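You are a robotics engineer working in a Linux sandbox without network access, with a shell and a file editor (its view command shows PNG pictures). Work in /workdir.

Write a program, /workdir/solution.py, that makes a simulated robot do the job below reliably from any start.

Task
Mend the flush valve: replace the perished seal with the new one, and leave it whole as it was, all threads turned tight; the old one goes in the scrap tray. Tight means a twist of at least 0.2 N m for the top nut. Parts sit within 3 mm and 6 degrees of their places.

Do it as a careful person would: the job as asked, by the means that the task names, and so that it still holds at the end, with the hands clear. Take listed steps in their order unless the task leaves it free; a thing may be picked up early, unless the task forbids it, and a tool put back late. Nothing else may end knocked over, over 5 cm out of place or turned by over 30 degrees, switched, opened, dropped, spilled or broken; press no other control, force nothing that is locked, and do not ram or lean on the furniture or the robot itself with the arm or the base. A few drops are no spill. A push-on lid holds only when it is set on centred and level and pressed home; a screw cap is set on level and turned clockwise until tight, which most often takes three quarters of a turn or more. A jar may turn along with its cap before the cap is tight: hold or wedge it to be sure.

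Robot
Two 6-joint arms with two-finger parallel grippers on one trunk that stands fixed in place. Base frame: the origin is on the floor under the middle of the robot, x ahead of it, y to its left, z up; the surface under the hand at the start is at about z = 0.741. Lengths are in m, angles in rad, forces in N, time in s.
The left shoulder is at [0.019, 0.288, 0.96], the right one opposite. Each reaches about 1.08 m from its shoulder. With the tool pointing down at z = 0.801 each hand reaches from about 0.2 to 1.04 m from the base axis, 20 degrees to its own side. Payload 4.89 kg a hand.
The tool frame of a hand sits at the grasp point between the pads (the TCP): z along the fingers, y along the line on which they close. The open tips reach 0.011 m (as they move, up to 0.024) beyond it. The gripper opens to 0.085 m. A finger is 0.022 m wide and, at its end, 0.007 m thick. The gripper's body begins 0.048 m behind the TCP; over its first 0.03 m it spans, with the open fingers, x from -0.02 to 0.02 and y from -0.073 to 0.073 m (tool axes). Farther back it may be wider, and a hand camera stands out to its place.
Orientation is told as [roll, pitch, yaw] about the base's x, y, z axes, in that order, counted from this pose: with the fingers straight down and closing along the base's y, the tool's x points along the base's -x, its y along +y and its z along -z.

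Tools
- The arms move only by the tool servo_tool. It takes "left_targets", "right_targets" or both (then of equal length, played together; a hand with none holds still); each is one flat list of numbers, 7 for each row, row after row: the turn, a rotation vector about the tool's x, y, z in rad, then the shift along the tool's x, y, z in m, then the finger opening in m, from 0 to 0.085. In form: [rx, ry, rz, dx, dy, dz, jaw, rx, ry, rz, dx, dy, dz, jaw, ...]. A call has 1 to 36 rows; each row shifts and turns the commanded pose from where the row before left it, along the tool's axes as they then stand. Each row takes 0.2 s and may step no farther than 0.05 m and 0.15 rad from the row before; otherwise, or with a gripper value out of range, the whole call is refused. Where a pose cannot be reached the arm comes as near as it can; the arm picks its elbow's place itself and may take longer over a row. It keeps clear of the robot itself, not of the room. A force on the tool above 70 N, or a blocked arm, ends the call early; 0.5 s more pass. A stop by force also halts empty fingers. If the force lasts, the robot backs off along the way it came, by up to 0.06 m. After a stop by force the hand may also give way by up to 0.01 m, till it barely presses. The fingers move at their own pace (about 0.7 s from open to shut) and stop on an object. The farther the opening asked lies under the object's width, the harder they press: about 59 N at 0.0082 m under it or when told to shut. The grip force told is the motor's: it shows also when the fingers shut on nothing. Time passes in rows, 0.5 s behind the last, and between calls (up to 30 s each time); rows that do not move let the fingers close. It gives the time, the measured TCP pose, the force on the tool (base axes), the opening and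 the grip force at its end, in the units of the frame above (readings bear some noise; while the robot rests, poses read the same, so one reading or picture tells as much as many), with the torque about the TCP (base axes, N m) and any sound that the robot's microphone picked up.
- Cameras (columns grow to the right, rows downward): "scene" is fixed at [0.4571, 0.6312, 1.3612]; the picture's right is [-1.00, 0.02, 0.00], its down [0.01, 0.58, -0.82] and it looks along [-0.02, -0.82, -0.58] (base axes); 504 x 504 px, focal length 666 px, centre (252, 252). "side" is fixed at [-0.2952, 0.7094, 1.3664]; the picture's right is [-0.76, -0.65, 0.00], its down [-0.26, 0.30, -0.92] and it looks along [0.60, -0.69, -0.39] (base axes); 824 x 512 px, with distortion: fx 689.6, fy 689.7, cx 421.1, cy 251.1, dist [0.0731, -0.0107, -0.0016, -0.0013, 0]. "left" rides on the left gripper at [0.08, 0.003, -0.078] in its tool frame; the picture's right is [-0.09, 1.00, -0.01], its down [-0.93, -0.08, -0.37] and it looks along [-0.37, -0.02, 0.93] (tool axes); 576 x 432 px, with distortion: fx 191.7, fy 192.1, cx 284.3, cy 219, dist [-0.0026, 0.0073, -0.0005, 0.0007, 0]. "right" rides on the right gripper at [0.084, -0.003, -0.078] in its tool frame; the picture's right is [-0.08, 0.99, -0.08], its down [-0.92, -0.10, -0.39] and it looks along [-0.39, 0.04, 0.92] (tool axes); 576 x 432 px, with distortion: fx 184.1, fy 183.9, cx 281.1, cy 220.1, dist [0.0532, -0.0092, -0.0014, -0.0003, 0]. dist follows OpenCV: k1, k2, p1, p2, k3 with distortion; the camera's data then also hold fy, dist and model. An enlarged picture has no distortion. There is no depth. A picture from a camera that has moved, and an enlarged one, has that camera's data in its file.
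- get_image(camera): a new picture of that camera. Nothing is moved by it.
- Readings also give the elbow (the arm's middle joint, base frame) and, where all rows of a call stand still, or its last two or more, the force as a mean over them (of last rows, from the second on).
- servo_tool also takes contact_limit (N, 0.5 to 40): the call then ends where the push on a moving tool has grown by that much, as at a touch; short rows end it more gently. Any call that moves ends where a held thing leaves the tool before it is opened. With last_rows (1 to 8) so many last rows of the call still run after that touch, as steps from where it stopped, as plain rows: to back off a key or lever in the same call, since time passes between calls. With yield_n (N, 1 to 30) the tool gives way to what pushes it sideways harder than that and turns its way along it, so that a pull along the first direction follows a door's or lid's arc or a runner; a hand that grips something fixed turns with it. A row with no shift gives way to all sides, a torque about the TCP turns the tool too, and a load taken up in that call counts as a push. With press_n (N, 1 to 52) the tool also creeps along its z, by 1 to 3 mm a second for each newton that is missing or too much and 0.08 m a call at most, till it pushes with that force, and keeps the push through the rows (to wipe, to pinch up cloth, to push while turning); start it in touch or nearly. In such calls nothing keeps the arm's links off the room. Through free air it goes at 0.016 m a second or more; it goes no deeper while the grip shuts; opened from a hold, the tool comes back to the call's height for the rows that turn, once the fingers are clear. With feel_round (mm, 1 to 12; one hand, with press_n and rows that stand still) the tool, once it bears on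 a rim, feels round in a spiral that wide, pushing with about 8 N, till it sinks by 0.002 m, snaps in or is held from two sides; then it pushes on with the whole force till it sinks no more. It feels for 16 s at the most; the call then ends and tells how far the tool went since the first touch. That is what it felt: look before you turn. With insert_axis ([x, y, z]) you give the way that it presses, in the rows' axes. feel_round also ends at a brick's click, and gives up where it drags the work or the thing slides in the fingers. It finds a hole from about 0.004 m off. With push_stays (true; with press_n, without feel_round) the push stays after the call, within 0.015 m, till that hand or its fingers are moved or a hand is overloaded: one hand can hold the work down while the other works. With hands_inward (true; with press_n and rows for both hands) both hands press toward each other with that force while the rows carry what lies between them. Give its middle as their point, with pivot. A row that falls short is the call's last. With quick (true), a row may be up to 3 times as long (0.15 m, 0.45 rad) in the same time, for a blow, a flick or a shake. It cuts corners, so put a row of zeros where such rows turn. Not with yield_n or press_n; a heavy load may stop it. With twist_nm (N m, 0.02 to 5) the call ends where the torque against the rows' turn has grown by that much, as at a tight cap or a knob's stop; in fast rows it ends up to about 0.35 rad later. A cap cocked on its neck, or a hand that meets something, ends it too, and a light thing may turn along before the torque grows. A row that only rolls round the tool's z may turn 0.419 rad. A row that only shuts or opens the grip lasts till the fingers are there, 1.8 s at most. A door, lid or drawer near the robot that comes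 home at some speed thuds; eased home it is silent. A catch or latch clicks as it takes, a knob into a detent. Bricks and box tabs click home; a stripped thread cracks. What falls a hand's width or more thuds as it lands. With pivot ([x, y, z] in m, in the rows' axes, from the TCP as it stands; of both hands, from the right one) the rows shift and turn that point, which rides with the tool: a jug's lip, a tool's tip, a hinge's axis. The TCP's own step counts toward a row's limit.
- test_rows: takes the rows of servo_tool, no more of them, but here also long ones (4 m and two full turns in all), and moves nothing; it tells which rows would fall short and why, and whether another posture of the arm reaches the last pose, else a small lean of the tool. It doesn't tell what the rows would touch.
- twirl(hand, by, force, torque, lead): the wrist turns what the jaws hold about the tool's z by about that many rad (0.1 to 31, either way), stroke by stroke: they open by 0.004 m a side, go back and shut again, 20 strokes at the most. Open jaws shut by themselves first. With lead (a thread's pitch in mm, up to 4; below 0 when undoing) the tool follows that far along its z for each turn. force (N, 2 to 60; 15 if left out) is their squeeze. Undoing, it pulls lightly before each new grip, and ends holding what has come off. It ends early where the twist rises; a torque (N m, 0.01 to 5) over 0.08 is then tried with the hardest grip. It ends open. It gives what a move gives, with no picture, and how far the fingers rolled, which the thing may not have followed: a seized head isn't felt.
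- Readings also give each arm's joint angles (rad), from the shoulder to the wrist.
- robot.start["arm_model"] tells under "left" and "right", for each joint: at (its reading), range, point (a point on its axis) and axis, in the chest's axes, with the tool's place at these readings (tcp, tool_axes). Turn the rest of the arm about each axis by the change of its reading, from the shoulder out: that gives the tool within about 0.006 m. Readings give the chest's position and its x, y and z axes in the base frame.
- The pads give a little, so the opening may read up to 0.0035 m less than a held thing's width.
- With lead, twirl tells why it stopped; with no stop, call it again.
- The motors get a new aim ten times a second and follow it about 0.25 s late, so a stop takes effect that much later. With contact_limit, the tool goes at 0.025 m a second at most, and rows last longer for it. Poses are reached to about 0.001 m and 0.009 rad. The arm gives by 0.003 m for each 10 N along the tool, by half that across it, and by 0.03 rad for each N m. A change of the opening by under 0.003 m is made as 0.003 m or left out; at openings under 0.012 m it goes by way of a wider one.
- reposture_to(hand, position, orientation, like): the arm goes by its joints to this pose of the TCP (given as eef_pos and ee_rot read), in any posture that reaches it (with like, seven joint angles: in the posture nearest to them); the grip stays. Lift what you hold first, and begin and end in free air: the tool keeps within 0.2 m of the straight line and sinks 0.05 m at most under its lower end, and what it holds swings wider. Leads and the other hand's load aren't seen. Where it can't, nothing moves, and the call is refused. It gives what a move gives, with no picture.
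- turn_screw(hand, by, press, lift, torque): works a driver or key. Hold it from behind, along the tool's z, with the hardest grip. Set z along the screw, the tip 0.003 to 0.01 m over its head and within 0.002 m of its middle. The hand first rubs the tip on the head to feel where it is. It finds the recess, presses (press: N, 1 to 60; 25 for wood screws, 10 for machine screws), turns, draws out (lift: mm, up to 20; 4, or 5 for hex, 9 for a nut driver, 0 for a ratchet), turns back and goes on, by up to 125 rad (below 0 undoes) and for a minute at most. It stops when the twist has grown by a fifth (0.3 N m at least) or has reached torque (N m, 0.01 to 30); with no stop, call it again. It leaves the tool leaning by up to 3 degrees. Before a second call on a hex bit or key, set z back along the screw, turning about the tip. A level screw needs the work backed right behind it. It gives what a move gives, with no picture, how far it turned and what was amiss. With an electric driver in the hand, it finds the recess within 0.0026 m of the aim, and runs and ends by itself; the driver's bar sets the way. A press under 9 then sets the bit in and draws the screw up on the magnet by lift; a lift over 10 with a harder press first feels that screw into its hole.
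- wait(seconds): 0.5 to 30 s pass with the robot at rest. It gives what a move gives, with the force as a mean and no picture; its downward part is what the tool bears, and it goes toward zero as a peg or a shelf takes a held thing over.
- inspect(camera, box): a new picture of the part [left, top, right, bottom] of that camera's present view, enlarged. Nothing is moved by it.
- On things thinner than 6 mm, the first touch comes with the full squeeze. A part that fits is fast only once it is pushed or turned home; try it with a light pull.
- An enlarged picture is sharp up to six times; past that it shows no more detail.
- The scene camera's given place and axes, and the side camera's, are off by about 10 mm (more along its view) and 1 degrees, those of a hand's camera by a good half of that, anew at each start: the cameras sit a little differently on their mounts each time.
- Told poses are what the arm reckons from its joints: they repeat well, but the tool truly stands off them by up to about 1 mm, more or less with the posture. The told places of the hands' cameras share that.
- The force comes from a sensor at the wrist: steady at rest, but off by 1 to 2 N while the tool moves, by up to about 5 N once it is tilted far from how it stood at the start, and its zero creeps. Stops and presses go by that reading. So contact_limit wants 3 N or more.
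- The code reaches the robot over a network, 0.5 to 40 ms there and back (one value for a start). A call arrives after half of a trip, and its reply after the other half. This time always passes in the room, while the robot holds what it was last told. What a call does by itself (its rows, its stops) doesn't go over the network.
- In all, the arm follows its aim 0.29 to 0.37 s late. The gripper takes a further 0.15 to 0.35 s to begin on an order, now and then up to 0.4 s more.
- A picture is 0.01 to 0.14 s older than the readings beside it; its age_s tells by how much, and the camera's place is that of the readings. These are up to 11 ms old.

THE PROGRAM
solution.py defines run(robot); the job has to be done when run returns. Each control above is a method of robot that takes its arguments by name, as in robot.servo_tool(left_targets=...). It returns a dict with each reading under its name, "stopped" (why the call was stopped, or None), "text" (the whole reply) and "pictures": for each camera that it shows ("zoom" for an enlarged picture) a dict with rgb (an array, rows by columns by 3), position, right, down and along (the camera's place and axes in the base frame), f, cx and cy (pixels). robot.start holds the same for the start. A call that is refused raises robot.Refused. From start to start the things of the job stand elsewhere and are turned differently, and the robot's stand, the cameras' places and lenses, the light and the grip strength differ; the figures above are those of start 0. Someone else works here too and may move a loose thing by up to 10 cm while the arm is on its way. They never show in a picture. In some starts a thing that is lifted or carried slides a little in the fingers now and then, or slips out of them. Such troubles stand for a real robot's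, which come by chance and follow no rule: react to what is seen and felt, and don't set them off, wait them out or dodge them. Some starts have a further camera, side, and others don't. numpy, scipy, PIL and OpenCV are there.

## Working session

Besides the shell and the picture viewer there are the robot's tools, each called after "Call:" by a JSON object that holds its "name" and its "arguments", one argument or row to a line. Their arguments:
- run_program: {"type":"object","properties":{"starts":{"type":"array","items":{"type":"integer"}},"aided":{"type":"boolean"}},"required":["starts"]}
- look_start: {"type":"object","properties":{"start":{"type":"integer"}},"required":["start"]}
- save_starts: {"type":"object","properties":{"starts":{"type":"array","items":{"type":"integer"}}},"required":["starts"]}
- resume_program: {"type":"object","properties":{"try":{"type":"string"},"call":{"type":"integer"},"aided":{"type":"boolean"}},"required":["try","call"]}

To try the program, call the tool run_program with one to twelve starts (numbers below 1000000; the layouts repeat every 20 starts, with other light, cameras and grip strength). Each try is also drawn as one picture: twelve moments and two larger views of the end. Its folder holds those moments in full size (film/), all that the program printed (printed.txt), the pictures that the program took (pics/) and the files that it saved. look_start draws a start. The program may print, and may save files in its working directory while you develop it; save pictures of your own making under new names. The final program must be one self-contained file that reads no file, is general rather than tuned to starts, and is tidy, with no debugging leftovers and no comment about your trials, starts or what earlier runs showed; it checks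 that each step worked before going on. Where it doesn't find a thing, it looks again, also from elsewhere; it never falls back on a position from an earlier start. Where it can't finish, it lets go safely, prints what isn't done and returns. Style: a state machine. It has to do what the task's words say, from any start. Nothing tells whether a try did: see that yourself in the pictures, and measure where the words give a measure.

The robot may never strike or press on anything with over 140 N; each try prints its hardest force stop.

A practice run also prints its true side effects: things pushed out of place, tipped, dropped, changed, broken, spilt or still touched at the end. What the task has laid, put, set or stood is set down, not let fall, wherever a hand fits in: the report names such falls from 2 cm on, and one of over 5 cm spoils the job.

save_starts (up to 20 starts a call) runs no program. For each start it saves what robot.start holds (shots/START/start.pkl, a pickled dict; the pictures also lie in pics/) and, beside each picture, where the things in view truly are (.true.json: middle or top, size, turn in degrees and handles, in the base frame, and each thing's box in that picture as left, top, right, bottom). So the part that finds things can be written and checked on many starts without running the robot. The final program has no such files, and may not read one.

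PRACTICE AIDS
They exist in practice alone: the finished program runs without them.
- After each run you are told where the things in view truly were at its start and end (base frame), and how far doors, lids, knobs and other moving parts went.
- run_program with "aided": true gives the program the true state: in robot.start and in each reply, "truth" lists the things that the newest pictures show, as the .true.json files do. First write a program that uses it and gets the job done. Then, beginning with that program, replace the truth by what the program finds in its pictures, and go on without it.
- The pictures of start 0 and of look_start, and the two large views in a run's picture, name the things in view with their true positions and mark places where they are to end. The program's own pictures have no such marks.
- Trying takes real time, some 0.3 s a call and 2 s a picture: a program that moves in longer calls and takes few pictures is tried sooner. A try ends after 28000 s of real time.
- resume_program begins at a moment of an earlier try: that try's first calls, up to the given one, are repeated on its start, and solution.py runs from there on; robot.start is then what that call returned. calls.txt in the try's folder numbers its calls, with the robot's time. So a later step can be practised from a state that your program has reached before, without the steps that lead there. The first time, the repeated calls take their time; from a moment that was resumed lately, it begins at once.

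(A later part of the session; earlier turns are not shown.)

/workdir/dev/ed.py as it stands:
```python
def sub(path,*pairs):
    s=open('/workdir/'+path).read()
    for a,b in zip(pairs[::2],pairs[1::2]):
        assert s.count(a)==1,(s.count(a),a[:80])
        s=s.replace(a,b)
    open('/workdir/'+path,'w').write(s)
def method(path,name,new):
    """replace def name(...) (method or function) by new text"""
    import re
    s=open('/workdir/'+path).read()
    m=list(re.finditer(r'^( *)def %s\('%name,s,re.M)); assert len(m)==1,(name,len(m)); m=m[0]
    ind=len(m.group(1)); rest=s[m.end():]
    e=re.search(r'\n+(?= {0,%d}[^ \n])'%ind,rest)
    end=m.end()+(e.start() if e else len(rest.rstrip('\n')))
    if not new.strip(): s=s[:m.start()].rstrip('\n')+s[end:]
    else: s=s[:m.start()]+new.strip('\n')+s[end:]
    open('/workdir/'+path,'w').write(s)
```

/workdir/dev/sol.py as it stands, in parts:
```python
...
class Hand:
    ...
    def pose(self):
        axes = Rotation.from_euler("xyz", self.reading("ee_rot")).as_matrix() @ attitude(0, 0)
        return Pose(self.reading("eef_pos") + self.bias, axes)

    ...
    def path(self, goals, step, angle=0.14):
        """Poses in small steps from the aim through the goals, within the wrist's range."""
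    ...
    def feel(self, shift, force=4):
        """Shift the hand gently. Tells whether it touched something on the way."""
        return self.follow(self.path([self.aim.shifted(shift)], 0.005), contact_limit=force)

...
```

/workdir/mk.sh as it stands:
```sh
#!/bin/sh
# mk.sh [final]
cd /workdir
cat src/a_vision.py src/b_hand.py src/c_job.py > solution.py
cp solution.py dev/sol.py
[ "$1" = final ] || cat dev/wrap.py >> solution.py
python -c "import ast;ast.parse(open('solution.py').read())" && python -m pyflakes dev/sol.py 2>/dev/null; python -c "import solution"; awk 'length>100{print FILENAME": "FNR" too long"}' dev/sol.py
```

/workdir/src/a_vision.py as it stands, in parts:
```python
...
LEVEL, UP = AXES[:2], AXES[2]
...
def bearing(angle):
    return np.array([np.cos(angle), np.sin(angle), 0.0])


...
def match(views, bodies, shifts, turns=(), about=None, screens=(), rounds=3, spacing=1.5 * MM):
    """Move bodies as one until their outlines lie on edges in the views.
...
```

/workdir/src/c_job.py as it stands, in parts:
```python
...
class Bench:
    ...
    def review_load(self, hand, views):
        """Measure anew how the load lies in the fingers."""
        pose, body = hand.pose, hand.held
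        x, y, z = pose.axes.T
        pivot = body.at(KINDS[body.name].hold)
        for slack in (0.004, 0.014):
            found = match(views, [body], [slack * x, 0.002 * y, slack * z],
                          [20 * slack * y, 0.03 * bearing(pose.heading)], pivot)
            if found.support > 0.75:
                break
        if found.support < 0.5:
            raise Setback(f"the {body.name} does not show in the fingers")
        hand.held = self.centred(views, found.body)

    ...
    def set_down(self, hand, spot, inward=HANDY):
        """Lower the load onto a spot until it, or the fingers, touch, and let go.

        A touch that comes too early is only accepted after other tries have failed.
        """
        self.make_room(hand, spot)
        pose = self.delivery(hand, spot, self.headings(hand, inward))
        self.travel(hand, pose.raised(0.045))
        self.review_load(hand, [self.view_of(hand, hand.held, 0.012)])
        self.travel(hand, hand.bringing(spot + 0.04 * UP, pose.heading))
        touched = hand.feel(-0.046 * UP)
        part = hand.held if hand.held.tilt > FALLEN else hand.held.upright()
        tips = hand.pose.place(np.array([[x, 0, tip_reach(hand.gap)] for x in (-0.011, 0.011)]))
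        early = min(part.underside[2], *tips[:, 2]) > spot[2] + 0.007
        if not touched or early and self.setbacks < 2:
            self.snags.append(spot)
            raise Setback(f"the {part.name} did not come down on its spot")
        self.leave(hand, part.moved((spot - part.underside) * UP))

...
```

```bash
cd /workdir; cat src/b_hand.py
```

```text
# ---------------------------------------------------------------- hands

WIDE = 0.085                    # the jaws' widest opening
SQUEEZE = 0.016                 # how far under a part's width the jaws are sent
GIVE = 0.35 * MM                # how far the arm gives for each newton
WRIST_OFFSET = 0.133            # how far the wrist stands beside the arm's plane
WRIST_LINKS = 0.1, 0.242        # from the wrist's first joint to its last, and on to the TCP
SPANS = 0.215, 0.808            # how far the arm folds and stretches without strain
MAX_LEAN = 1.25                 # rad; beyond it the wrist would come down on the board
MAX_ROWS = 36


class Setback(Exception):
    """A step did not work out."""


class OutOfReach(Setback):
    """A hand cannot get to a place."""


def attitude(heading, lean):
    """Tool axes for fingers that lean from the vertical towards a heading, camera underneath."""
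    return turn(heading * UP) @ turn([0, -lean, 0]) @ np.diag([-1.0, 1.0, -1.0])


def tip_reach(gap):
    """How far the fingertips reach beyond the TCP."""
    return np.sqrt(0.0575 ** 2 - (gap / 2 - 0.0055) ** 2) - 0.033


@dataclass(frozen=True, eq=False)
class Pose:
    point: np.ndarray
    axes: np.ndarray

    @property
    def heading(self):
        return wrap(angle_of(self.axes[:, 1]) - np.pi / 2)

    @property
    def lean(self):
        return np.arcsin(self.axes[:, 2] @ bearing(self.heading))

    def place(self, points):
        return self.point + points @ self.axes.T

    def carry(self, load):
        """Where a body that is given in the tool's frame lies in the room."""
        return replace(load, foot=self.place(load.foot), axes=self.axes @ load.axes)

    def following(self, before, after):
        """The pose that stands to a body now as this one did before."""
        matrix = after.axes @ before.axes.T
        return Pose(after.foot + matrix @ (self.point - before.foot), matrix @ self.axes)

    def shifted(self, shift):
        return Pose(self.point + shift, self.axes)

    def raised(self, height):
        return self.shifted(height * UP)


class Hand:
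    """One arm with its gripper and camera.

    `aim` is the commanded pose, `load` the held body in the tool's frame, and `bias` the shift
    from this arm's own reckoning to the frame that both hands share.
    """

    def __init__(self, robot, side):
        self.robot, self.side = robot, side
        self.sign = 1 if side == "left" else -1
        self.shoulder = np.add(robot.start["chest position"],
                               robot.start["arm_model"][side]["point"][0])
        self.readings = robot.start
        self.bias, self.mount_error, self.red_gain = np.zeros(3), np.zeros(6), 1.0
        self.aim = self.first_pose = self.pose
        self.first_view = View(robot.start["pictures"][side])
        self.jaw, self.load, self.tare = WIDE, None, 0.0

    def reading(self, name):
        return np.array(self.readings[f"{self.side}_{name}"], float)

    @property
    def pose(self):
        axes = Rotation.from_euler("xyz", self.reading("ee_rot")).as_matrix() @ attitude(0, 0)
        return Pose(self.reading("eef_pos") + self.bias, axes)

    @property
    def gap(self):
        return float(self.reading("finger_gap"))

    @property
    def push(self):
        """How hard the hand presses down, in N."""
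        steady = f"{self.side}_mean force" in self.readings
        return self.reading("mean force" if steady else "wrist_force")[2] - self.tare

    @property
    def twist(self):
        """How hard the hand twists clockwise, in N m."""
        return self.reading("wrist_torque")[2]

    @property
    def held(self):
        return self.pose.carry(self.load)

    @held.setter
    def held(self, body):
        pose = self.pose
        self.load = replace(body, foot=(body.foot - pose.point) @ pose.axes,
                            axes=pose.axes.T @ body.axes)

    @property
    def upright_lean(self):
        """The lean at which the hand would hold its load upright."""
        return np.arctan2(-self.load.axis[0], -self.load.axis[2])

    def bringing(self, point, heading):
        """The pose that rests the load on a point: upright if it can, else on its side."""
        lean = self.upright_lean
        if abs(lean) < MAX_LEAN:
            axes = attitude(heading, lean)
            axes = turn(turn_between(axes @ self.load.axis, UP)) @ axes
        else:
            axes = attitude(heading, lean - np.copysign(np.pi / 2, lean))
        return Pose(point - Pose(np.zeros(3), axes).carry(self.load).underside, axes)

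    def neutral(self, point):
        """The heading at which the wrist is in the middle of its range."""
        side = np.arcsin(WRIST_OFFSET / max(apart(point, self.shoulder), 0.2))
        return angle_of(point - self.shoulder) + self.sign * side

    def at_ease(self, pose):
        """Tell whether the arm is neither folded up, nor stretched out, nor low over the table."""
        wrist = pose.place(-WRIST_LINKS[1] * UP)
        ahead = bearing(self.neutral(wrist))
        link = WRIST_LINKS[0] * unit(np.cross(pose.axes[:, 2], np.cross(UP, ahead)))
        span = wrist - link - self.shoulder
        lowest = wrist[2] - max(link[2], 0)
        return SPANS[0] < np.hypot(span @ ahead, span[2]) < SPANS[1] and lowest > TABLE_Z + 0.09

    def look(self, points=None, margin=0.01):
        """A new view, enlarged so that it just shows the points if there are any."""
        if points is None:
            picture = self.robot.get_image(camera=self.side)["pictures"][self.side]
        else:
            box = self.frame(np.vstack(points), margin)
            picture = self.robot.inspect(camera=self.side, box=box)["pictures"]["zoom"]
        view = View(picture).corrected(self.mount_error)
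        view.origin += self.bias
        view.rgb[..., 0] *= self.red_gain
        return view

    def balance(self, wood):
        """Take out the camera's colour cast, by the tint of some points on the bare board."""
        view = self.look().blurred()
        red = np.median(chroma(view.sample(view.project(wood)))[:, 0])
        self.red_gain = np.clip(self.red_gain * np.exp(WOOD_RED - red), 0.87, 1.25)

    def frame(self, points, margin):
        """The box round some points in the camera's present picture."""
        view, pose = self.first_view.corrected(self.mount_error), self.pose
        carry = pose.axes @ self.first_pose.axes.T
        view.origin = pose.point + carry @ (view.origin - self.first_pose.point)
        view.axes = carry @ view.axes
        pixels, pad = view.project(points), (margin * view.f / view.depth(points))[:, None]
        low = np.clip((pixels - pad).min(0), 0, view.size - 40)
        high = np.clip((pixels + pad).max(0), low + 40, view.size)
        return [int(edge) for edge in (*low, *high)]

    def fingers_before(self, view, point):
        """Point clouds of the fingers, but for one that a view shows behind a point."""
        half, tip, pose = self.gap / 2, tip_reach(self.gap), self.pose
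        sections = (0.0115, 0.009, tip + MM), (0.0115, 0.016, tip - 0.037), (0.02, 0.04, -0.055)
        finger = np.array([[x * width, half + y * thickness, z] for width, thickness, z in sections
                           for x in (-1, 1) for y in (0, 1)])
        beside = unit(view.origin - point) @ pose.axes[:, 1]
        return [pose.place(finger * [1, side, 1]) for side in (-1, 1) if side * beside > -0.5]

    def path(self, goals, step, angle=0.14):
        """Poses in small steps from the aim through the goals, within the wrist's range."""
        poses = [self.aim]
        for goal in goals:
            start = poses[-1]
            before, after = (self.neutral(p.point) + wrap(p.heading - self.neutral(p.point))
                             for p in (start, goal))
            swing, shift = (after - before) * UP, goal.point - start.point
            tip = Rotation.from_matrix((turn(swing) @ start.axes).T @ goal.axes).as_rotvec()
            rotation = np.linalg.norm(swing + start.axes @ tip)
            count = 1 + int(max(np.linalg.norm(shift) / step, rotation / angle, -shift[2] / 0.02))
            poses += [Pose(start.point + t * shift, turn(t * swing) @ start.axes @ turn(t * tip))
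                      for t in np.arange(1, count + 1) / count]
        return poses[1:]

    def targets(self, path):
        rows = [[*Rotation.from_matrix(a.axes.T @ b.axes).as_rotvec(),
                 *(b.point - a.point) @ a.axes, self.jaw] for a, b in zip([self.aim, *path], path)]
        return {f"{self.side}_targets": np.round(rows, 7).ravel().tolist()}

    def reaches(self, *goals):
        if not all(map(self.at_ease, goals)):
            return False
        reply = self.robot.test_rows(**self.targets(self.path(goals, 0.3, 0.8)))
        return "fall short" not in reply["text"]

    def follow(self, path, rest=0, **limit):
        """Follow a path and rest for some rows. Tells whether the limit ended it early."""
        path = path + path[-1:] * rest
        for first in range(0, len(path), MAX_ROWS):
            stretch = path[first:first + MAX_ROWS]
            self.readings = self.robot.servo_tool(**self.targets(stretch), **limit)
            stopped = self.readings["stopped"]
            fell_short = "out of reach" in self.readings["text"]
            self.aim = self.pose if stopped or fell_short else stretch[-1]
            if stopped and "asked" not in stopped:
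                raise Setback(f"the {self.side} hand was stopped: {stopped}")
            if self.load and not self.grips():
                raise Setback(f"the {self.load.name} left the fingers")
            if stopped:
                return True
        return False

    def move(self, *goals, step=0.04, rest=0):
        self.follow(self.path(goals, step), rest)

    def lift(self, height, step=0.008):
        self.move(self.aim.raised(height), step=step, rest=2)

    def settle(self, goal):
        """Go to a pose close by, making up for what the arm falls short of it."""
        for _ in range(2):
            self.aim = self.pose
            if (np.linalg.norm(self.aim.point - goal.point) < 0.5 * MM
                    and np.abs(self.aim.axes - goal.axes).max() < 0.007):
                return
            self.move(goal, step=0.015, rest=1)

    def feel(self, shift, force=4):
        """Shift the hand gently. Tells whether it touched something on the way."""
        return self.follow(self.path([self.aim.shifted(shift)], 0.005), contact_limit=force)

    def roll(self, angle, about, rise=0.0, rest=0, **limit):
        """Roll the hand clockwise about a point. Tells whether the limit ended it early."""
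        count, start = 1 + int(abs(angle) / (0.2 if limit else 0.41)), self.aim
        shares = np.arange(1, count + 1) / count
        turns = [turn(t * angle * start.axes[:, 2]) for t in shares]
        return self.follow([Pose(about + matrix @ (start.point - about) + t * rise * UP,
                                 matrix @ start.axes) for t, matrix in zip(shares, turns)],
                           rest, **limit)

    def press(self, force):
        """Press down with about this force on something that does not give way."""
        for _ in range(3):
            if abs(self.push - force) > 3:
                self.lift(np.clip((self.push - force) * GIVE, -0.012, 0.018), step=0.004)

    def set_jaw(self, opening):
        self.jaw = float(np.clip(opening, 0, WIDE))
        self.follow([self.aim])

    def grips(self):
        return self.gap > self.jaw + 0.004

    def shut(self, width):
        """Grip something of this width hard; rubber gives a few mm."""
        self.tare += self.push
        opening = self.jaw
        self.set_jaw(width - SQUEEZE)
        gap = self.gap
        if not (self.grips() and -0.008 < gap - width < 0.0035):
            self.set_jaw(opening)
            raise Setback(f"the {self.side} fingers shut to {gap:.3f} m, not {width:.3f} m")

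    def let_go(self, opening):
        self.load = None
        self.set_jaw(opening)
```

```bash
cd /workdir; cp -r src old/src_031; python - <<'E'
import sys; sys.path.insert(0,'dev')
from ed import *
sub('src/c_job.py','''        for slack in (0.004, 0.014):
            found = match(views, [body], [slack * x, 0.002 * y, slack * z],
                          [20 * slack * y, 0.03 * bearing(pose.heading)], pivot)
            if found.support > 0.75:
                break
        if found.support < 0.5:''','''        matches = (match(views, [body], [slack * x, 0.002 * y, slack * z],
                         [20 * slack * y, 0.03 * bearing(pose.heading)], pivot)
                   for slack in (0.004, 0.014))
        found = next(matches)
        if found.support < 0.75:
            slid = next(matches)
            if len(views) > 1 or found.support < 0.5 or slid.support > found.support + 0.12:
                found = slid
        if found.support < 0.5:''',
'''"""Measure anew how the load lies in the fingers."""''','''"""Measure anew how the load lies in the fingers. One view must show a slide clearly."""''',
'''touched = hand.feel(-0.046 * UP)''','''touched = hand.feel(-0.052 * UP)''')
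E
sed -n 1,601p src/a_vision.py
```

```text
"""Mend a flush valve: strip it, swap its seal, build it up again and tighten the nut.

The left hand handles the nut, the housing, the lift tube (which carries the float) and the
new seal. The right hand pulls the perished seal and otherwise serves as a second eye.
Lengths are in m. Sizes of parts are nominal and are multiplied by a measured scale.
"""
from contextlib import suppress
from copy import copy
from dataclasses import dataclass, replace
from enum import Enum

import cv2
import numpy as np
from scipy.ndimage import gaussian_filter1d, uniform_filter1d
from scipy.optimize import least_squares
from scipy.spatial.transform import Rotation

MM = 0.001
AXES = np.eye(3)
LEVEL, UP = AXES[:2], AXES[2]
TABLE_Z = 0.741                 # roughly; serves only to aim the first looks


# ---------------------------------------------------------------- geometry

def turn(vector):
    return cv2.Rodrigues(np.asarray(vector, float))[0]


def turn_between(a, b):
    """The rotation vector that takes the unit vector a to the unit vector b."""
    cross = np.cross(a, b)
    return unit(cross + [1e-9, 0, 0]) * np.arctan2(np.linalg.norm(cross), a @ b)


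def unit(vector):
    return vector / (np.linalg.norm(vector, axis=-1, keepdims=True) + 1e-18)


def bearing(angle):
    return np.array([np.cos(angle), np.sin(angle), 0.0])


def angle_of(vector):
    return np.arctan2(vector[1], vector[0])


def wrap(angle, period=2 * np.pi):
    return (angle + period / 2) % period - period / 2


def at_height(point, z):
    return np.array([point[0], point[1], z])


def apart(a, b):
    """Distance as seen from above."""
    return np.linalg.norm((a - b)[..., :2], axis=-1)


# ---------------------------------------------------------------- shapes

@dataclass(frozen=True, eq=False)
class Piece:
    """A convex part of a shape; its outline is not seen below the height `hidden`."""
    colour: str
    points: np.ndarray
    hidden: float = -1.0


def lathe(colour, *rings, hidden=-1000):
    """A round piece from (height, radius) rings in mm."""
    angles = np.linspace(0, 2 * np.pi, 48, endpoint=False)
    points = [[r * np.cos(a), r * np.sin(a), z] for z, r in rings for a in angles]
    return Piece(colour, np.array(points) * MM, hidden * MM)


def slab(colour, half, corner, low, high):
    """A square piece with round corners, in mm."""
    angles = np.linspace(0, 2 * np.pi, 24, endpoint=False) + np.pi / 24
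    rim = np.c_[np.cos(angles), np.sin(angles)]
    rim = np.sign(rim) * (half - corner) + rim * corner
    return Piece(colour, np.array([[x, y, z] for z in (low, high) for x, y in rim]) * MM)


FALLEN, CAPSIZED = 1.05, 2.4    # rad of tilt, from which a part lies or stands on its head
FLOAT_PLAY = 0.034              # how far the float can slide along the tube
PILLAR_HALF_ANGLE = np.radians(9.5)
SEAL_RINGS = (0, 27.5), (0.5, 28), (5.5, 28), (6, 27.5)
FLANGE = lathe("green", (0, 21.3), (0.7, 22), (4, 22))
STEM = lathe("green", (34, 10.8), (66, 10.8), (68, 8.8), hidden=36)
FLOAT = lathe("plain", (4, 23.2), (5.8, 25), (32.2, 25), (34, 23.2))
SHAPES = {
    "plate": [slab("plain", 44.5, 2.6, 6.3, 8)],
    "rod": [lathe("plain", (28, 4), (126.5, 4), (128, 2.5), hidden=32)],
    "rod end": [lathe("plain", (116, 4), (126.5, 4), (128, 2.5), hidden=119)],
    "old seal": [lathe("plain", *SEAL_RINGS)],
    "new seal": [lathe("blue", *SEAL_RINGS)],
    "tube": [FLANGE, FLOAT, STEM],
    "bare tube": [FLANGE, STEM],
    "housing": [lathe("plain", (0, 37), (94.7, 37), (97.5, 33.7)),
                lathe("plain", (98, 17), (109.5, 17), (110, 16.5), hidden=100)],
    "nut": [lathe("red", (0, 14.1), (0.7, 14.8), (15.3, 14.8), (17.2, 12.8), (18.2, 9))],
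}


@dataclass(frozen=True, eq=False)
class Body:
    """A shape in the room: `foot` is the middle of its underside."""
    name: str
    foot: np.ndarray
    axes: np.ndarray
    scale: float
    slide: float = 0.0          # of the float along a tube that has fallen over

    @property
    def pieces(self):
        if self.slide and self.tilt > FALLEN:
            return [FLANGE, replace(FLOAT, points=FLOAT.points + self.slide * UP),
                    replace(STEM, hidden=STEM.hidden + self.slide)]
        return SHAPES[self.name]

    @property
    def axis(self):
        return self.axes[:, 2]

    @property
    def tilt(self):
        return np.arccos(np.clip(self.axis[2], -1, 1))

    @property
    def lying(self):
        return FALLEN <= self.tilt < CAPSIZED

    @property
    def yaw(self):
        return angle_of(self.axes[:, 0])

    @property
    def underside(self):
        """The point under its middle on the level of its lowest point."""
        points = np.vstack(self.clouds())
        return at_height((points.min(0) + points.max(0)) / 2, points[:, 2].min())

    def place(self, points):
        return self.foot + self.scale * points @ self.axes.T

    def clouds(self):
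        return [self.place(piece.points) for piece in self.pieces]

    def at(self, height):
        return self.foot + self.scale * height * self.axis

    def moved(self, shift, rotation=(0, 0, 0), about=None):
        about = self.foot if about is None else about
        matrix = turn(rotation)
        return replace(self, foot=about + matrix @ (self.foot - about) + shift,
                       axes=matrix @ self.axes)

    def upright(self):
        return self.moved(0, turn_between(self.axis, UP))

    def capsized(self, height):
        return self.moved(0, np.pi * self.axes[:, 0], self.at(height / 2))


def clouds_of(bodies):
    return [cloud for body in bodies for cloud in body.clouds()]


# ---------------------------------------------------------------- seeing

WOOD_RED = 0.39                 # the board's red chroma in a picture without a colour cast


def chroma(rgb):
    """How much redder and how much bluer than green pixels are, on a log scale."""
    logs = np.log(rgb + 6.0)
    return np.stack([logs[..., 0] - logs[..., 1], logs[..., 2] - logs[..., 1]], -1)


def richness(rgb, colour):
    """How strongly pixels show a part's colour: 0 is not at all, 1 and over is plainly."""
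    red, blue = np.moveaxis(chroma(rgb), -1, 0)
    excess = {"red": red - 0.72,
              "green": np.minimum(-red, -blue) - 0.25,
              "blue": np.minimum(blue - red - 0.22, blue)}[colour]
    return 0.5 + excess / 0.3


def likeness(rgb, colour):
    return np.clip(richness(rgb, colour), 0, 1)


class View:
    """A picture without distortion and the place of the camera that took it.

    Its screens are point clouds of convex things that hide whatever else they cover.
    """

    def __init__(self, picture):
        self.rgb = np.asarray(picture["rgb"], np.float32)
        self.f = float(picture["f"])
        self.centre = np.array([picture["cx"], picture["cy"]]) - 0.5
        self.origin = np.array(picture["position"], float)
        axes = np.array([picture["right"], picture["down"], picture["along"]], float).T
        self.axes = Rotation.from_matrix(axes).as_matrix()
        if picture.get("dist") is not None:
            lens = np.array([[self.f, 0, self.centre[0]], [0, self.f, self.centre[1]], [0, 0, 1]])
            self.rgb = cv2.undistort(self.rgb, lens, np.asarray(picture["dist"], float))
        self.size = np.array(self.rgb.shape[1::-1])
        self.screens = []

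    def corrected(self, mount_error):
        """The view with its camera shifted and turned by six numbers in its own axes."""
        view = copy(self)
        view.origin = self.origin + self.axes @ mount_error[:3]
        view.axes = self.axes @ turn(mount_error[3:])
        return view

    def blurred(self):
        view = copy(self)
        view.rgb = cv2.GaussianBlur(self.rgb, (0, 0), 1)
        return view

    def depth(self, points):
        return np.maximum((points - self.origin) @ self.axes[:, 2], 0.005)

    def project(self, points):
        across = (points - self.origin) @ self.axes[:, :2]
        return self.centre + self.f * across / self.depth(points)[..., None]

    def cast(self, pixel, z):
        """The point at height z that a pixel shows."""
        ray = self.axes @ np.append((pixel - self.centre) / self.f, 1)
        return self.origin + ray * (z - self.origin[2]) / min(ray[2], -1e-3)

    def holds(self, pixels, margin=3):
        return np.all((pixels >= margin) & (pixels < self.size - 1 - margin), axis=-1)

    def sample(self, pixels):
        grid = np.asarray(pixels, np.float32).reshape(-1, pixels.shape[-2], 2)
        rgb = cv2.remap(self.rgb, grid, None, cv2.INTER_LINEAR, borderMode=cv2.BORDER_REPLICATE)
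        return rgb.reshape(pixels.shape[:-1] + (3,))

    def shows(self, points):
        pixels = self.project(points)
        shown = self.holds(pixels)
        for corners in map(self.project, self.screens):
            shown &= ~covered(pixels, corners[hull_of(corners)], 1)
        return shown

    def blobs(self, colour):
        """Middles and areas of the patches of a colour."""
        mask = likeness(self.blurred().rgb, colour) > 0.5
        _, _, stats, middles = cv2.connectedComponentsWithStats(mask.astype(np.uint8))
        return [(middle, stat[4]) for middle, stat in zip(middles[1:], stats[1:]) if stat[4] > 15]


def hull_of(pixels):
    return cv2.convexHull(pixels.astype(np.float32), returnPoints=False).ravel()


def outward(corners):
    sides = np.roll(corners, -1, 0) - corners
    return unit(np.c_[sides[:, 1], -sides[:, 0]])


def covered(pixels, corners, margin):
    normals = outward(corners)
    return (pixels @ normals.T - np.sum(corners * normals, 1)).max(1) < margin


class Outline:
    """Points along the visible outline of some bodies in one view."""

    def __init__(self, view, bodies, screens=(), spacing=1.5 * MM):
        screens = [*screens, *view.screens]
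        pieces = [(body, piece, body.place(piece.points))
                  for body in bodies for piece in body.pieces]
        clouds = [cloud for _, _, cloud in pieces] + screens
        rims = [cloud[hull_of(view.project(cloud))] for cloud in clouds]
        corners = [view.project(rim) for rim in rims]
        distances = [np.linalg.norm(cloud.mean(0) - view.origin) for _, _, cloud in pieces]
        distances += [0.0] * len(screens)
        points, normals = [], []
        for k, (body, piece, cloud) in enumerate(pieces):
            lengths = np.linalg.norm(np.roll(corners[k], -1, 0) - corners[k], axis=1) + 1e-9
            ends = np.cumsum(lengths)
            count = ends[-1] * view.depth(cloud.mean(0)) / (view.f * spacing)
            marks = np.linspace(0, ends[-1], int(np.clip(count, 12, 300)), endpoint=False)
            side = np.searchsorted(ends, marks, side="right")
            share = (1 - (ends[side] - marks) / lengths[side])[:, None]
            found = rims[k][side] * (1 - share) + np.roll(rims[k], -1, 0)[side] * share
            pixels = view.project(found)
            seen = view.holds(pixels) & ((found - body.at(piece.hidden)) @ body.axis > 0)
            for other, distance in zip(corners, distances):
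                if distance < distances[k]:
                    seen &= ~covered(pixels, other, 2)
            points.append(found[seen])
            normals.append(outward(corners[k])[side][seen])
        self.view = view
        self.colours = np.repeat([piece.colour for _, piece, _ in pieces], list(map(len, points)))
        self.points, self.normals = np.vstack(points), np.vstack(normals)
        self.pixels = view.project(self.points)
        self.gain = view.f / view.depth(self.points)

    def drift(self, points):
        """How far moved points lie outside the outline, across the line of sight."""
        return np.sum((self.view.project(points) - self.pixels) * self.normals, -1) / self.gain

    def edges(self, offsets):
        """The strength (0 to 1) of an edge at each offset outside each point."""
        across = (self.normals * self.gain[:, None])[:, None]
        along = across[..., ::-1] * [1, -1]
        lines = self.pixels[:, None] + across * offsets[:, None]
        rgb = np.mean([self.view.sample(lines + along * slide)
                       for slide in np.linspace(-0.7, 0.7, 5) * MM], axis=0)
        pixel = 1 / (np.median(self.gain) * (offsets[1] - offsets[0]))
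        blur = max(0.8, 0.8 * pixel)
        span = int(np.ceil(3 * blur))
        slope = gaussian_filter1d(rgb, blur, axis=1, order=1, mode="nearest") * 2.5 * blur
        slope /= uniform_filter1d(rgb, 2 * span + 1, axis=1, mode="nearest") + 15
        light = slope.mean(-1, keepdims=True)
        contrast = np.linalg.norm(0.4 * light + 1.5 * (slope - light), axis=-1)
        strength = contrast / (contrast + 0.12)
        index = np.arange(len(offsets))
        for colour in set(self.colours) - {"plain"}:
            rows = self.colours == colour
            rich = np.maximum(richness(rgb[rows], colour), 0)
            inside, outside = (rich[:, np.clip(index + k, 0, index[-1])] for k in (-span, span))
            step = (inside - 0.6 * outside) / np.maximum(inside, 1)
            strength[rows] *= np.clip(0.15 + 1.3 * step, 0.15, 1)
        return strength


@dataclass
class Match:
    bodies: list
    support: float

    @property
    def body(self):
        return self.bodies[0]


def match(views, bodies, shifts, turns=(), about=None, screens=(), rounds=3, spacing=1.5 * MM):
    """Move bodies as one until their outlines lie on edges in the views.

    `shifts` and `turns` are the vectors along and about which they are free, each as long as
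    the search goes. The match's support is the share of the outline that lies on an edge.
    """
    about = bodies[0].foot if about is None else about
    free = np.array([np.r_[s, 0, 0, 0] for s in shifts] + [np.r_[0, 0, 0, t] for t in turns])
    total = np.zeros(len(free))
    support = 0.0
    for stage in range(rounds):
        outlines = [Outline(view, bodies, screens, spacing) for view in views]
        outlines = [outline for outline in outlines if len(outline.points) >= 8]
        if not outlines:
            return Match(bodies, 0.0)
        slopes = np.vstack([
            np.array([100 * o.drift(o.points + 0.01 * (f[:3] + np.cross(f[3:], o.points - about)))
                      for f in free]).T for o in outlines])
        pixel = max(1 / np.median(outline.gain) for outline in outlines)
        reach = max(2 * MM, 4 * pixel)
        if stage == 0:
            reach += np.percentile(np.linalg.norm(slopes, axis=1), 90)
        offsets = np.linspace(-reach, reach, 81 if stage == 0 else 41)
        strength = np.vstack([outline.edges(offsets) for outline in outlines])
        step = best_step(strength, offsets, slopes) if stage == 0 else np.zeros(len(free))
        step, support = snap(strength, offsets, slopes, step, total, max(0.4 * MM, 0.8 * pixel))
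        total += step
        motion = step @ free
        bodies = [body.moved(motion[:3], motion[3:], about) for body in bodies]
        about = about + motion[:3]
    return Match(bodies, support)


def best_step(strength, offsets, slopes):
    """Search the whole range for the step that gathers the strongest edges."""
    random = np.random.default_rng(0)
    rows = np.arange(len(strength))
    steps = random.uniform(-1, 1, (100 * 2 ** slopes.shape[1], slopes.shape[1]))
    steps[::4] *= 0.25
    for blur, spread in ((2.0, 0.12), (1.5, 0.06), (1.0, 0.03), (0.7, 0.0)):
        smooth = gaussian_filter1d(strength, blur, axis=1, mode="nearest")
        columns = np.rint((steps @ slopes.T - offsets[0]) / (offsets[1] - offsets[0])).astype(int)
        scores = smooth[rows, np.clip(columns, 0, len(offsets) - 1)].mean(1)
        best = steps[np.argsort(-scores)[:12]]
        steps = np.repeat(best, 50, 0)
        steps = np.vstack([best, steps + random.normal(0, spread, steps.shape)])
    return best[0]


def snap(strength, offsets, slopes, step, total, tolerance):
    """Refine a step by least squares on the nearest edges."""
    before, here, after = strength[:, :-2], strength[:, 1:-1], strength[:, 2:]
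    peaks = np.where((here >= before) & (here > after), here, 0)
    pitch = offsets[1] - offsets[0]
    places = offsets[1:-1] + pitch * np.clip(
        (after - before) / np.maximum(2 * (2 * here - before - after), 1e-6), -0.5, 0.5)
    rows = np.arange(len(strength))
    for width in np.array([2, 1.5, 1, 1]) * max(tolerance, pitch):
        weights = peaks * np.exp(-0.5 * ((places - (slopes @ step)[:, None]) / width) ** 2)
        nearest = weights.argmax(1)
        weight, place = weights[rows, nearest] / (3 * tolerance) ** 2, places[rows, nearest]
        step = np.linalg.solve((slopes.T * weight) @ slopes + np.eye(len(step)),
                               (slopes.T * weight) @ place - total)
    on_edge = (np.abs(place - slopes @ step) < 1.3 * tolerance) & (peaks[rows, nearest] > 0.33)
    return step, on_edge.mean()


def foreign(rgb):
    """How far off-tint and how dark (0 to 1) pixels are, beside the wood that is among them."""
    tint, light = chroma(rgb), np.log(rgb.mean(-1) + 6)
    woody = (tint[..., 0] > 0.12) & (tint[..., 0] < 0.75) & (tint[..., 0] - tint[..., 1] > 0.5)
    if not woody.any():
        return np.ones_like(light), np.ones_like(light)
    off_tint = np.linalg.norm((tint - np.median(tint[woody], 0)) * [1.5, 1], axis=-1)
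    darker = np.median(light[woody]) - light
    return np.clip((off_tint - 0.16) / 0.14, 0, 1), np.clip(darker - 0.6, 0, 1)


def ring(radius, count=12):
    return radius * np.array([bearing(a) for a in np.arange(count) * 2 * np.pi / count])


def grid(centre, half, step):
    line = np.arange(-half, half + step / 2, step)
    return centre + np.array([[x, y, 0.0] for x in line for y in line])


def best_spots(points, scores, distance, count):
    """The highest-scoring points that lie some distance apart."""
    scores, chosen = scores.copy(), []
    while len(chosen) < count and scores.max() > 0.1:
        chosen.append(points[scores.argmax()])
        scores[apart(points, chosen[-1]) < distance] = 0
    return chosen


def patchiness(view, points, colour, radius):
    """How plainly a patch of a colour and of about this radius shows at each point."""
    pixels, gain = view.project(points), view.f / view.depth(points)
    pattern = np.vstack([ring(0.3 * radius, 4), ring(0.7 * radius, 8), ring(2 * radius, 12)])
    rgb = view.blurred().sample(pixels[:, None] + gain[:, None, None] * pattern[:, :2])
    like = np.maximum(*foreign(rgb)) if colour == "plain" else likeness(rgb, colour)
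    return like[:, :12].mean(1) - 0.8 * like[:, 12:].mean(1)


def roundness(view, points, radius):
    """How much of what shows within a radius of each point is made of level rings round it."""
    pattern = np.vstack([ring(r, 10) for r in np.linspace(0.15, 1, 9) * radius])
    light = np.log(view.sample(view.project(points[:, None] + pattern)) + 10)
    rings = light.reshape(len(points), 9, 10, 3).mean(2)
    return rings.var(1).sum(1) / (light.var(1).sum(1) + 0.01)


def valve_spots(view):
    """Where the valve may stand: under red patches that have wood round them, best first."""
    ranked = []
    for pixel, area in view.blobs("red"):
        nut = view.cast(pixel, TABLE_Z + 0.135)
        foot = nut - 0.123 * UP
        size = np.sqrt(area) * view.depth(nut) / view.f
        if 0.012 < size < 0.055 and apart(nut, view.origin) < 0.6:
            red, blue = chroma(view.blurred().sample(view.project(foot + ring(0.08, 24)))).T
            ranked.append((-np.percentile(np.minimum(red, -blue), 35), foot))
    return [foot for _, foot in sorted(ranked, key=lambda item: item[0])]


def see_valve(view, guess):
    """The plate of the whole valve near a guess, taking it to be of nominal size, or None."""
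    nut = guess + 0.125 * UP
    sight = view.project(nut)
    least = (0.012 * view.f / view.depth(nut)) ** 2
    patches = [pixel for pixel, area in view.blobs("red") if area > least]
    for pixel in sorted(patches, key=lambda pixel: np.linalg.norm(pixel - sight))[:3]:
        ray = view.cast(pixel, nut[2]) - view.origin
        found = max((fit_valve(view, view.origin + ray * stretch, unit(ray))
                     for stretch in (0.96, 1.04, 1.12)), key=lambda found: found.support)
        if found.support > 0.52:
            yaw = found.body.yaw
            return found.body.moved(0, (wrap(yaw, np.pi / 2) - yaw) * found.body.axis)
    return None


def fit_valve(view, middle, ray):
    """Match the valve, given the middle of its nut and the line of sight to it."""
    nut = Body("nut", middle - 0.009 * UP, AXES, 1.0)
    housing = Body("housing", nut.at(-0.111), AXES, 1.0)
    side = unit(np.cross(ray, UP))
    shifts = [0.025 * ray, 0.005 * side, 0.005 * np.cross(side, ray)]
    nut, housing = match([view], [nut, housing], shifts).bodies
    screens = replace(nut, scale=1.05).clouds()
    trials = [[Body("plate", housing.at(-0.008), turn(yaw * UP), 1.0), housing]
              for yaw in np.radians(np.arange(-45, 45, 10))]
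    found = max((match([view], bodies, [0.01 * ray], [0.1 * UP], screens=screens, rounds=1)
                 for bodies in trials), key=lambda found: found.support)
    return match([view], found.bodies, shifts, 0.03 * AXES, housing.at(0.09), screens, rounds=4)


def see_tray(view, near):
    """The middle of the underside of the dark square tray near a point, or None."""
    points = grid(near + 0.022 * UP, 0.2, 2 * MM)
    side = round(np.sqrt(len(points)))
    pixels = view.project(points).reshape(side, side, 2)
    dark = np.where(view.holds(pixels, 8), foreign(view.blurred().sample(pixels))[1], 0.4)
    x, y = np.mgrid[-52:53, -52:53] * 2 * MM
    best, place = 0.33, None
    for yaw in np.radians(np.arange(0, 90, 6)):
        extent = np.maximum(np.abs(x * np.cos(yaw) + y * np.sin(yaw)),
                            np.abs(y * np.cos(yaw) - x * np.sin(yaw)))
        for half in (0.048, 0.052, 0.056, 0.06, 0.064):
            rim, outside = (np.abs(extent - half + shift) < 0.004 for shift in (0.004, -0.005))
            scores = cv2.filter2D(dark, -1, rim / rim.sum() - outside / outside.sum())
            if scores.max() > best:
                best, place = scores.max(), at_height(points[scores.argmax()], near[2])
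    return place


def shows_hole(view, body, height):
    """Tell whether a body's face at some height has a dark hole in its middle."""
    middle, face = (view.sample(view.project(body.place(ring(radius) + height * UP))).mean(-1)
                    for radius in (0.0025, 0.009))
    return np.percentile(middle, 30) < 0.72 * np.percentile(face, 30)


def shows_brown(view, seal):
    face = view.sample(view.project(seal.place(ring(0.014, 24) + 0.006 * UP)))
    red, blue = np.median(chroma(face), 0)
    return red > 0.15 and red - blue > 0.35


def right_way_round(view, body, length, hole):
    """The body, turned end for end if need be: only its face at one height has a small hole."""
    def facing(way):
        return unit(view.origin - way.at(hole)) @ unit(way.at(hole) - way.at(length / 2))

    away, towards = sorted([body, body.capsized(length)], key=facing)
    if facing(towards) < 0.35 or not view.holds(view.project(towards.at(hole))):
        return body
    return towards if shows_hole(view, towards, hole) else away


def with_float_slid(view, found):
    """The best match of a lying tube, whose float may be anywhere along it."""
    tube = found.body
    trials = [replace(tube, slide=slide, foot=tube.at(shift))
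              for slide in np.linspace(0, FLOAT_PLAY, 18) for shift in (0, tube.slide - slide)]
    matches = [match([view], [trial], AXES * 0.004, [0.1 * UP], rounds=2) for trial in trials]
    return max(found, *matches, key=lambda found: found.support)


def see_pillars(views, housing):
    """The housing, turned the least way so that its x axis points at one of its four pillars."""
    yaws = np.radians(np.arange(-45, 45, 0.5))
    scores = np.zeros(len(yaws))
    for view in views:
        ahead = bearing(angle_of(housing.foot - view.origin))
        seen = match([view], [housing], [0.003 * np.cross(ahead, UP)], [0.03 * ahead], rounds=2)
        facing = angle_of(-ahead @ housing.axes)
        angles = facing + np.radians(np.arange(-60, 60.1, 0.5))
        wall = np.array([[0.037 * bearing(a) + z * UP for a in angles]
                         for z in np.linspace(0.002, 0.038, 37)])
        light = np.log(view.sample(view.project(seen.body.place(wall))) + 10)
        upward, across = (np.linalg.norm(gaussian_filter1d(light, 1.5, axis, order=1), axis=-1)
                          for axis in (0, 1))
        broken = upward.max(0) / (upward.max(0) + 0.03)
        edged = np.mean(across[6:25] / (across[6:25] + 0.03), 0)
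        off_edge = np.abs(wrap(angles - yaws[:, None], np.pi / 2)) - PILLAR_HALF_ANGLE
        scores += np.exp(-0.5 * (off_edge / 0.02) ** 2) @ (edged - np.median(edged))
        scores -= 0.3 * (off_edge < 0) @ (broken - broken.mean())
    return housing.moved(0, yaws[scores.argmax()] * housing.axis)


def calibrate(sightings):
    """For each hand, the valve's plate and the camera's mount error that explain its sightings.

    A sighting is a view and the plate of nominal size that fits it.
    """
    marks = np.vstack([ring(0.06, 4) + 0.008 * UP, ring(0.037, 4) + 0.103 * UP])

    def unpack(x):
        return [(Body("plate", own[:3], turn(x[0] * UP), x[1]), own[3:])
                for own in x[2:].reshape(-1, 9)]

    def misfit(x):
        errors = []
        for (plate, mount_error), sights in zip(unpack(x), sightings):
            errors += [mount_error[:3] / 0.005, mount_error[3:] / 0.01]
            for view, seen in sights:
                pixels = view.corrected(mount_error).project(plate.place(marks))
                errors.append((pixels - view.project(seen.place(marks))).ravel() / (0.002 * view.f))
        return np.concatenate(errors)

    first = sightings[0][0][1]
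    start = np.r_[first.yaw, 1.0,
                  np.tile(np.r_[first.foot, np.zeros(6)], len(sightings))]
    return unpack(least_squares(misfit, start, loss="soft_l1", x_scale="jac").x)
```

```bash
cd /workdir; ./mk.sh; tail -5 solution.py; cat dev/ev.py | head -40
```

```text
def run(robot):
    _L.t0=_time.time()
    try: Job(_Robot(robot)).run()
    finally:
        _pk.dump(_L.matches,open('matches.pkl','wb')); _log('== end t%.0f real %.0f'%(_L.clock,_time.time()-_L.t0))
import glob,re,sys,numpy as np
# one line per run: peak force (state), final twist, retries, aligns, sounds
for run in sorted(glob.glob('/workdir/runs/%s*'%sys.argv[1])):
    st='';lo=0; M=[]; F={}; al=0; snd=[]; sl=0; srch=0
    for l in open(run+'/log.txt'):
        if l.startswith('=='): st=l.split()[1]
        if 'lower_over_rod/lift' in l: lo+=1
        if 'align_housing/roll' in l: al+=1
        if 'lookouts' in l and st not in('survey_board','scrap_seal'): srch+=1
        if st=='tighten_nut' and 'shut/' in l: sl=float(re.search(r' M(\S+)',l).group(1))
        if st=='tighten_nut' and 'turn_nut' in l: M.append(float(re.search(r' M(\S+)',l).group(1)))
        m=re.search(r' F\[(.*?)\]',l)
        if m: F[st]=max(F.get(st,0),np.linalg.norm(np.array(m.group(1).split(),float)))
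        m=re.search(r'heard: (\w+)',l)
        if m: snd.append(st+':'+m.group(1))
    print(run[18:],'lo',lo,'al',al,'srch',srch,'M',M and M[-1],'slack',sl,' '.join('%s %.0f'%(k,v) for k,v in sorted(F.items(),key=lambda x:-x[1])[:5] if v>14),snd[:4])
```

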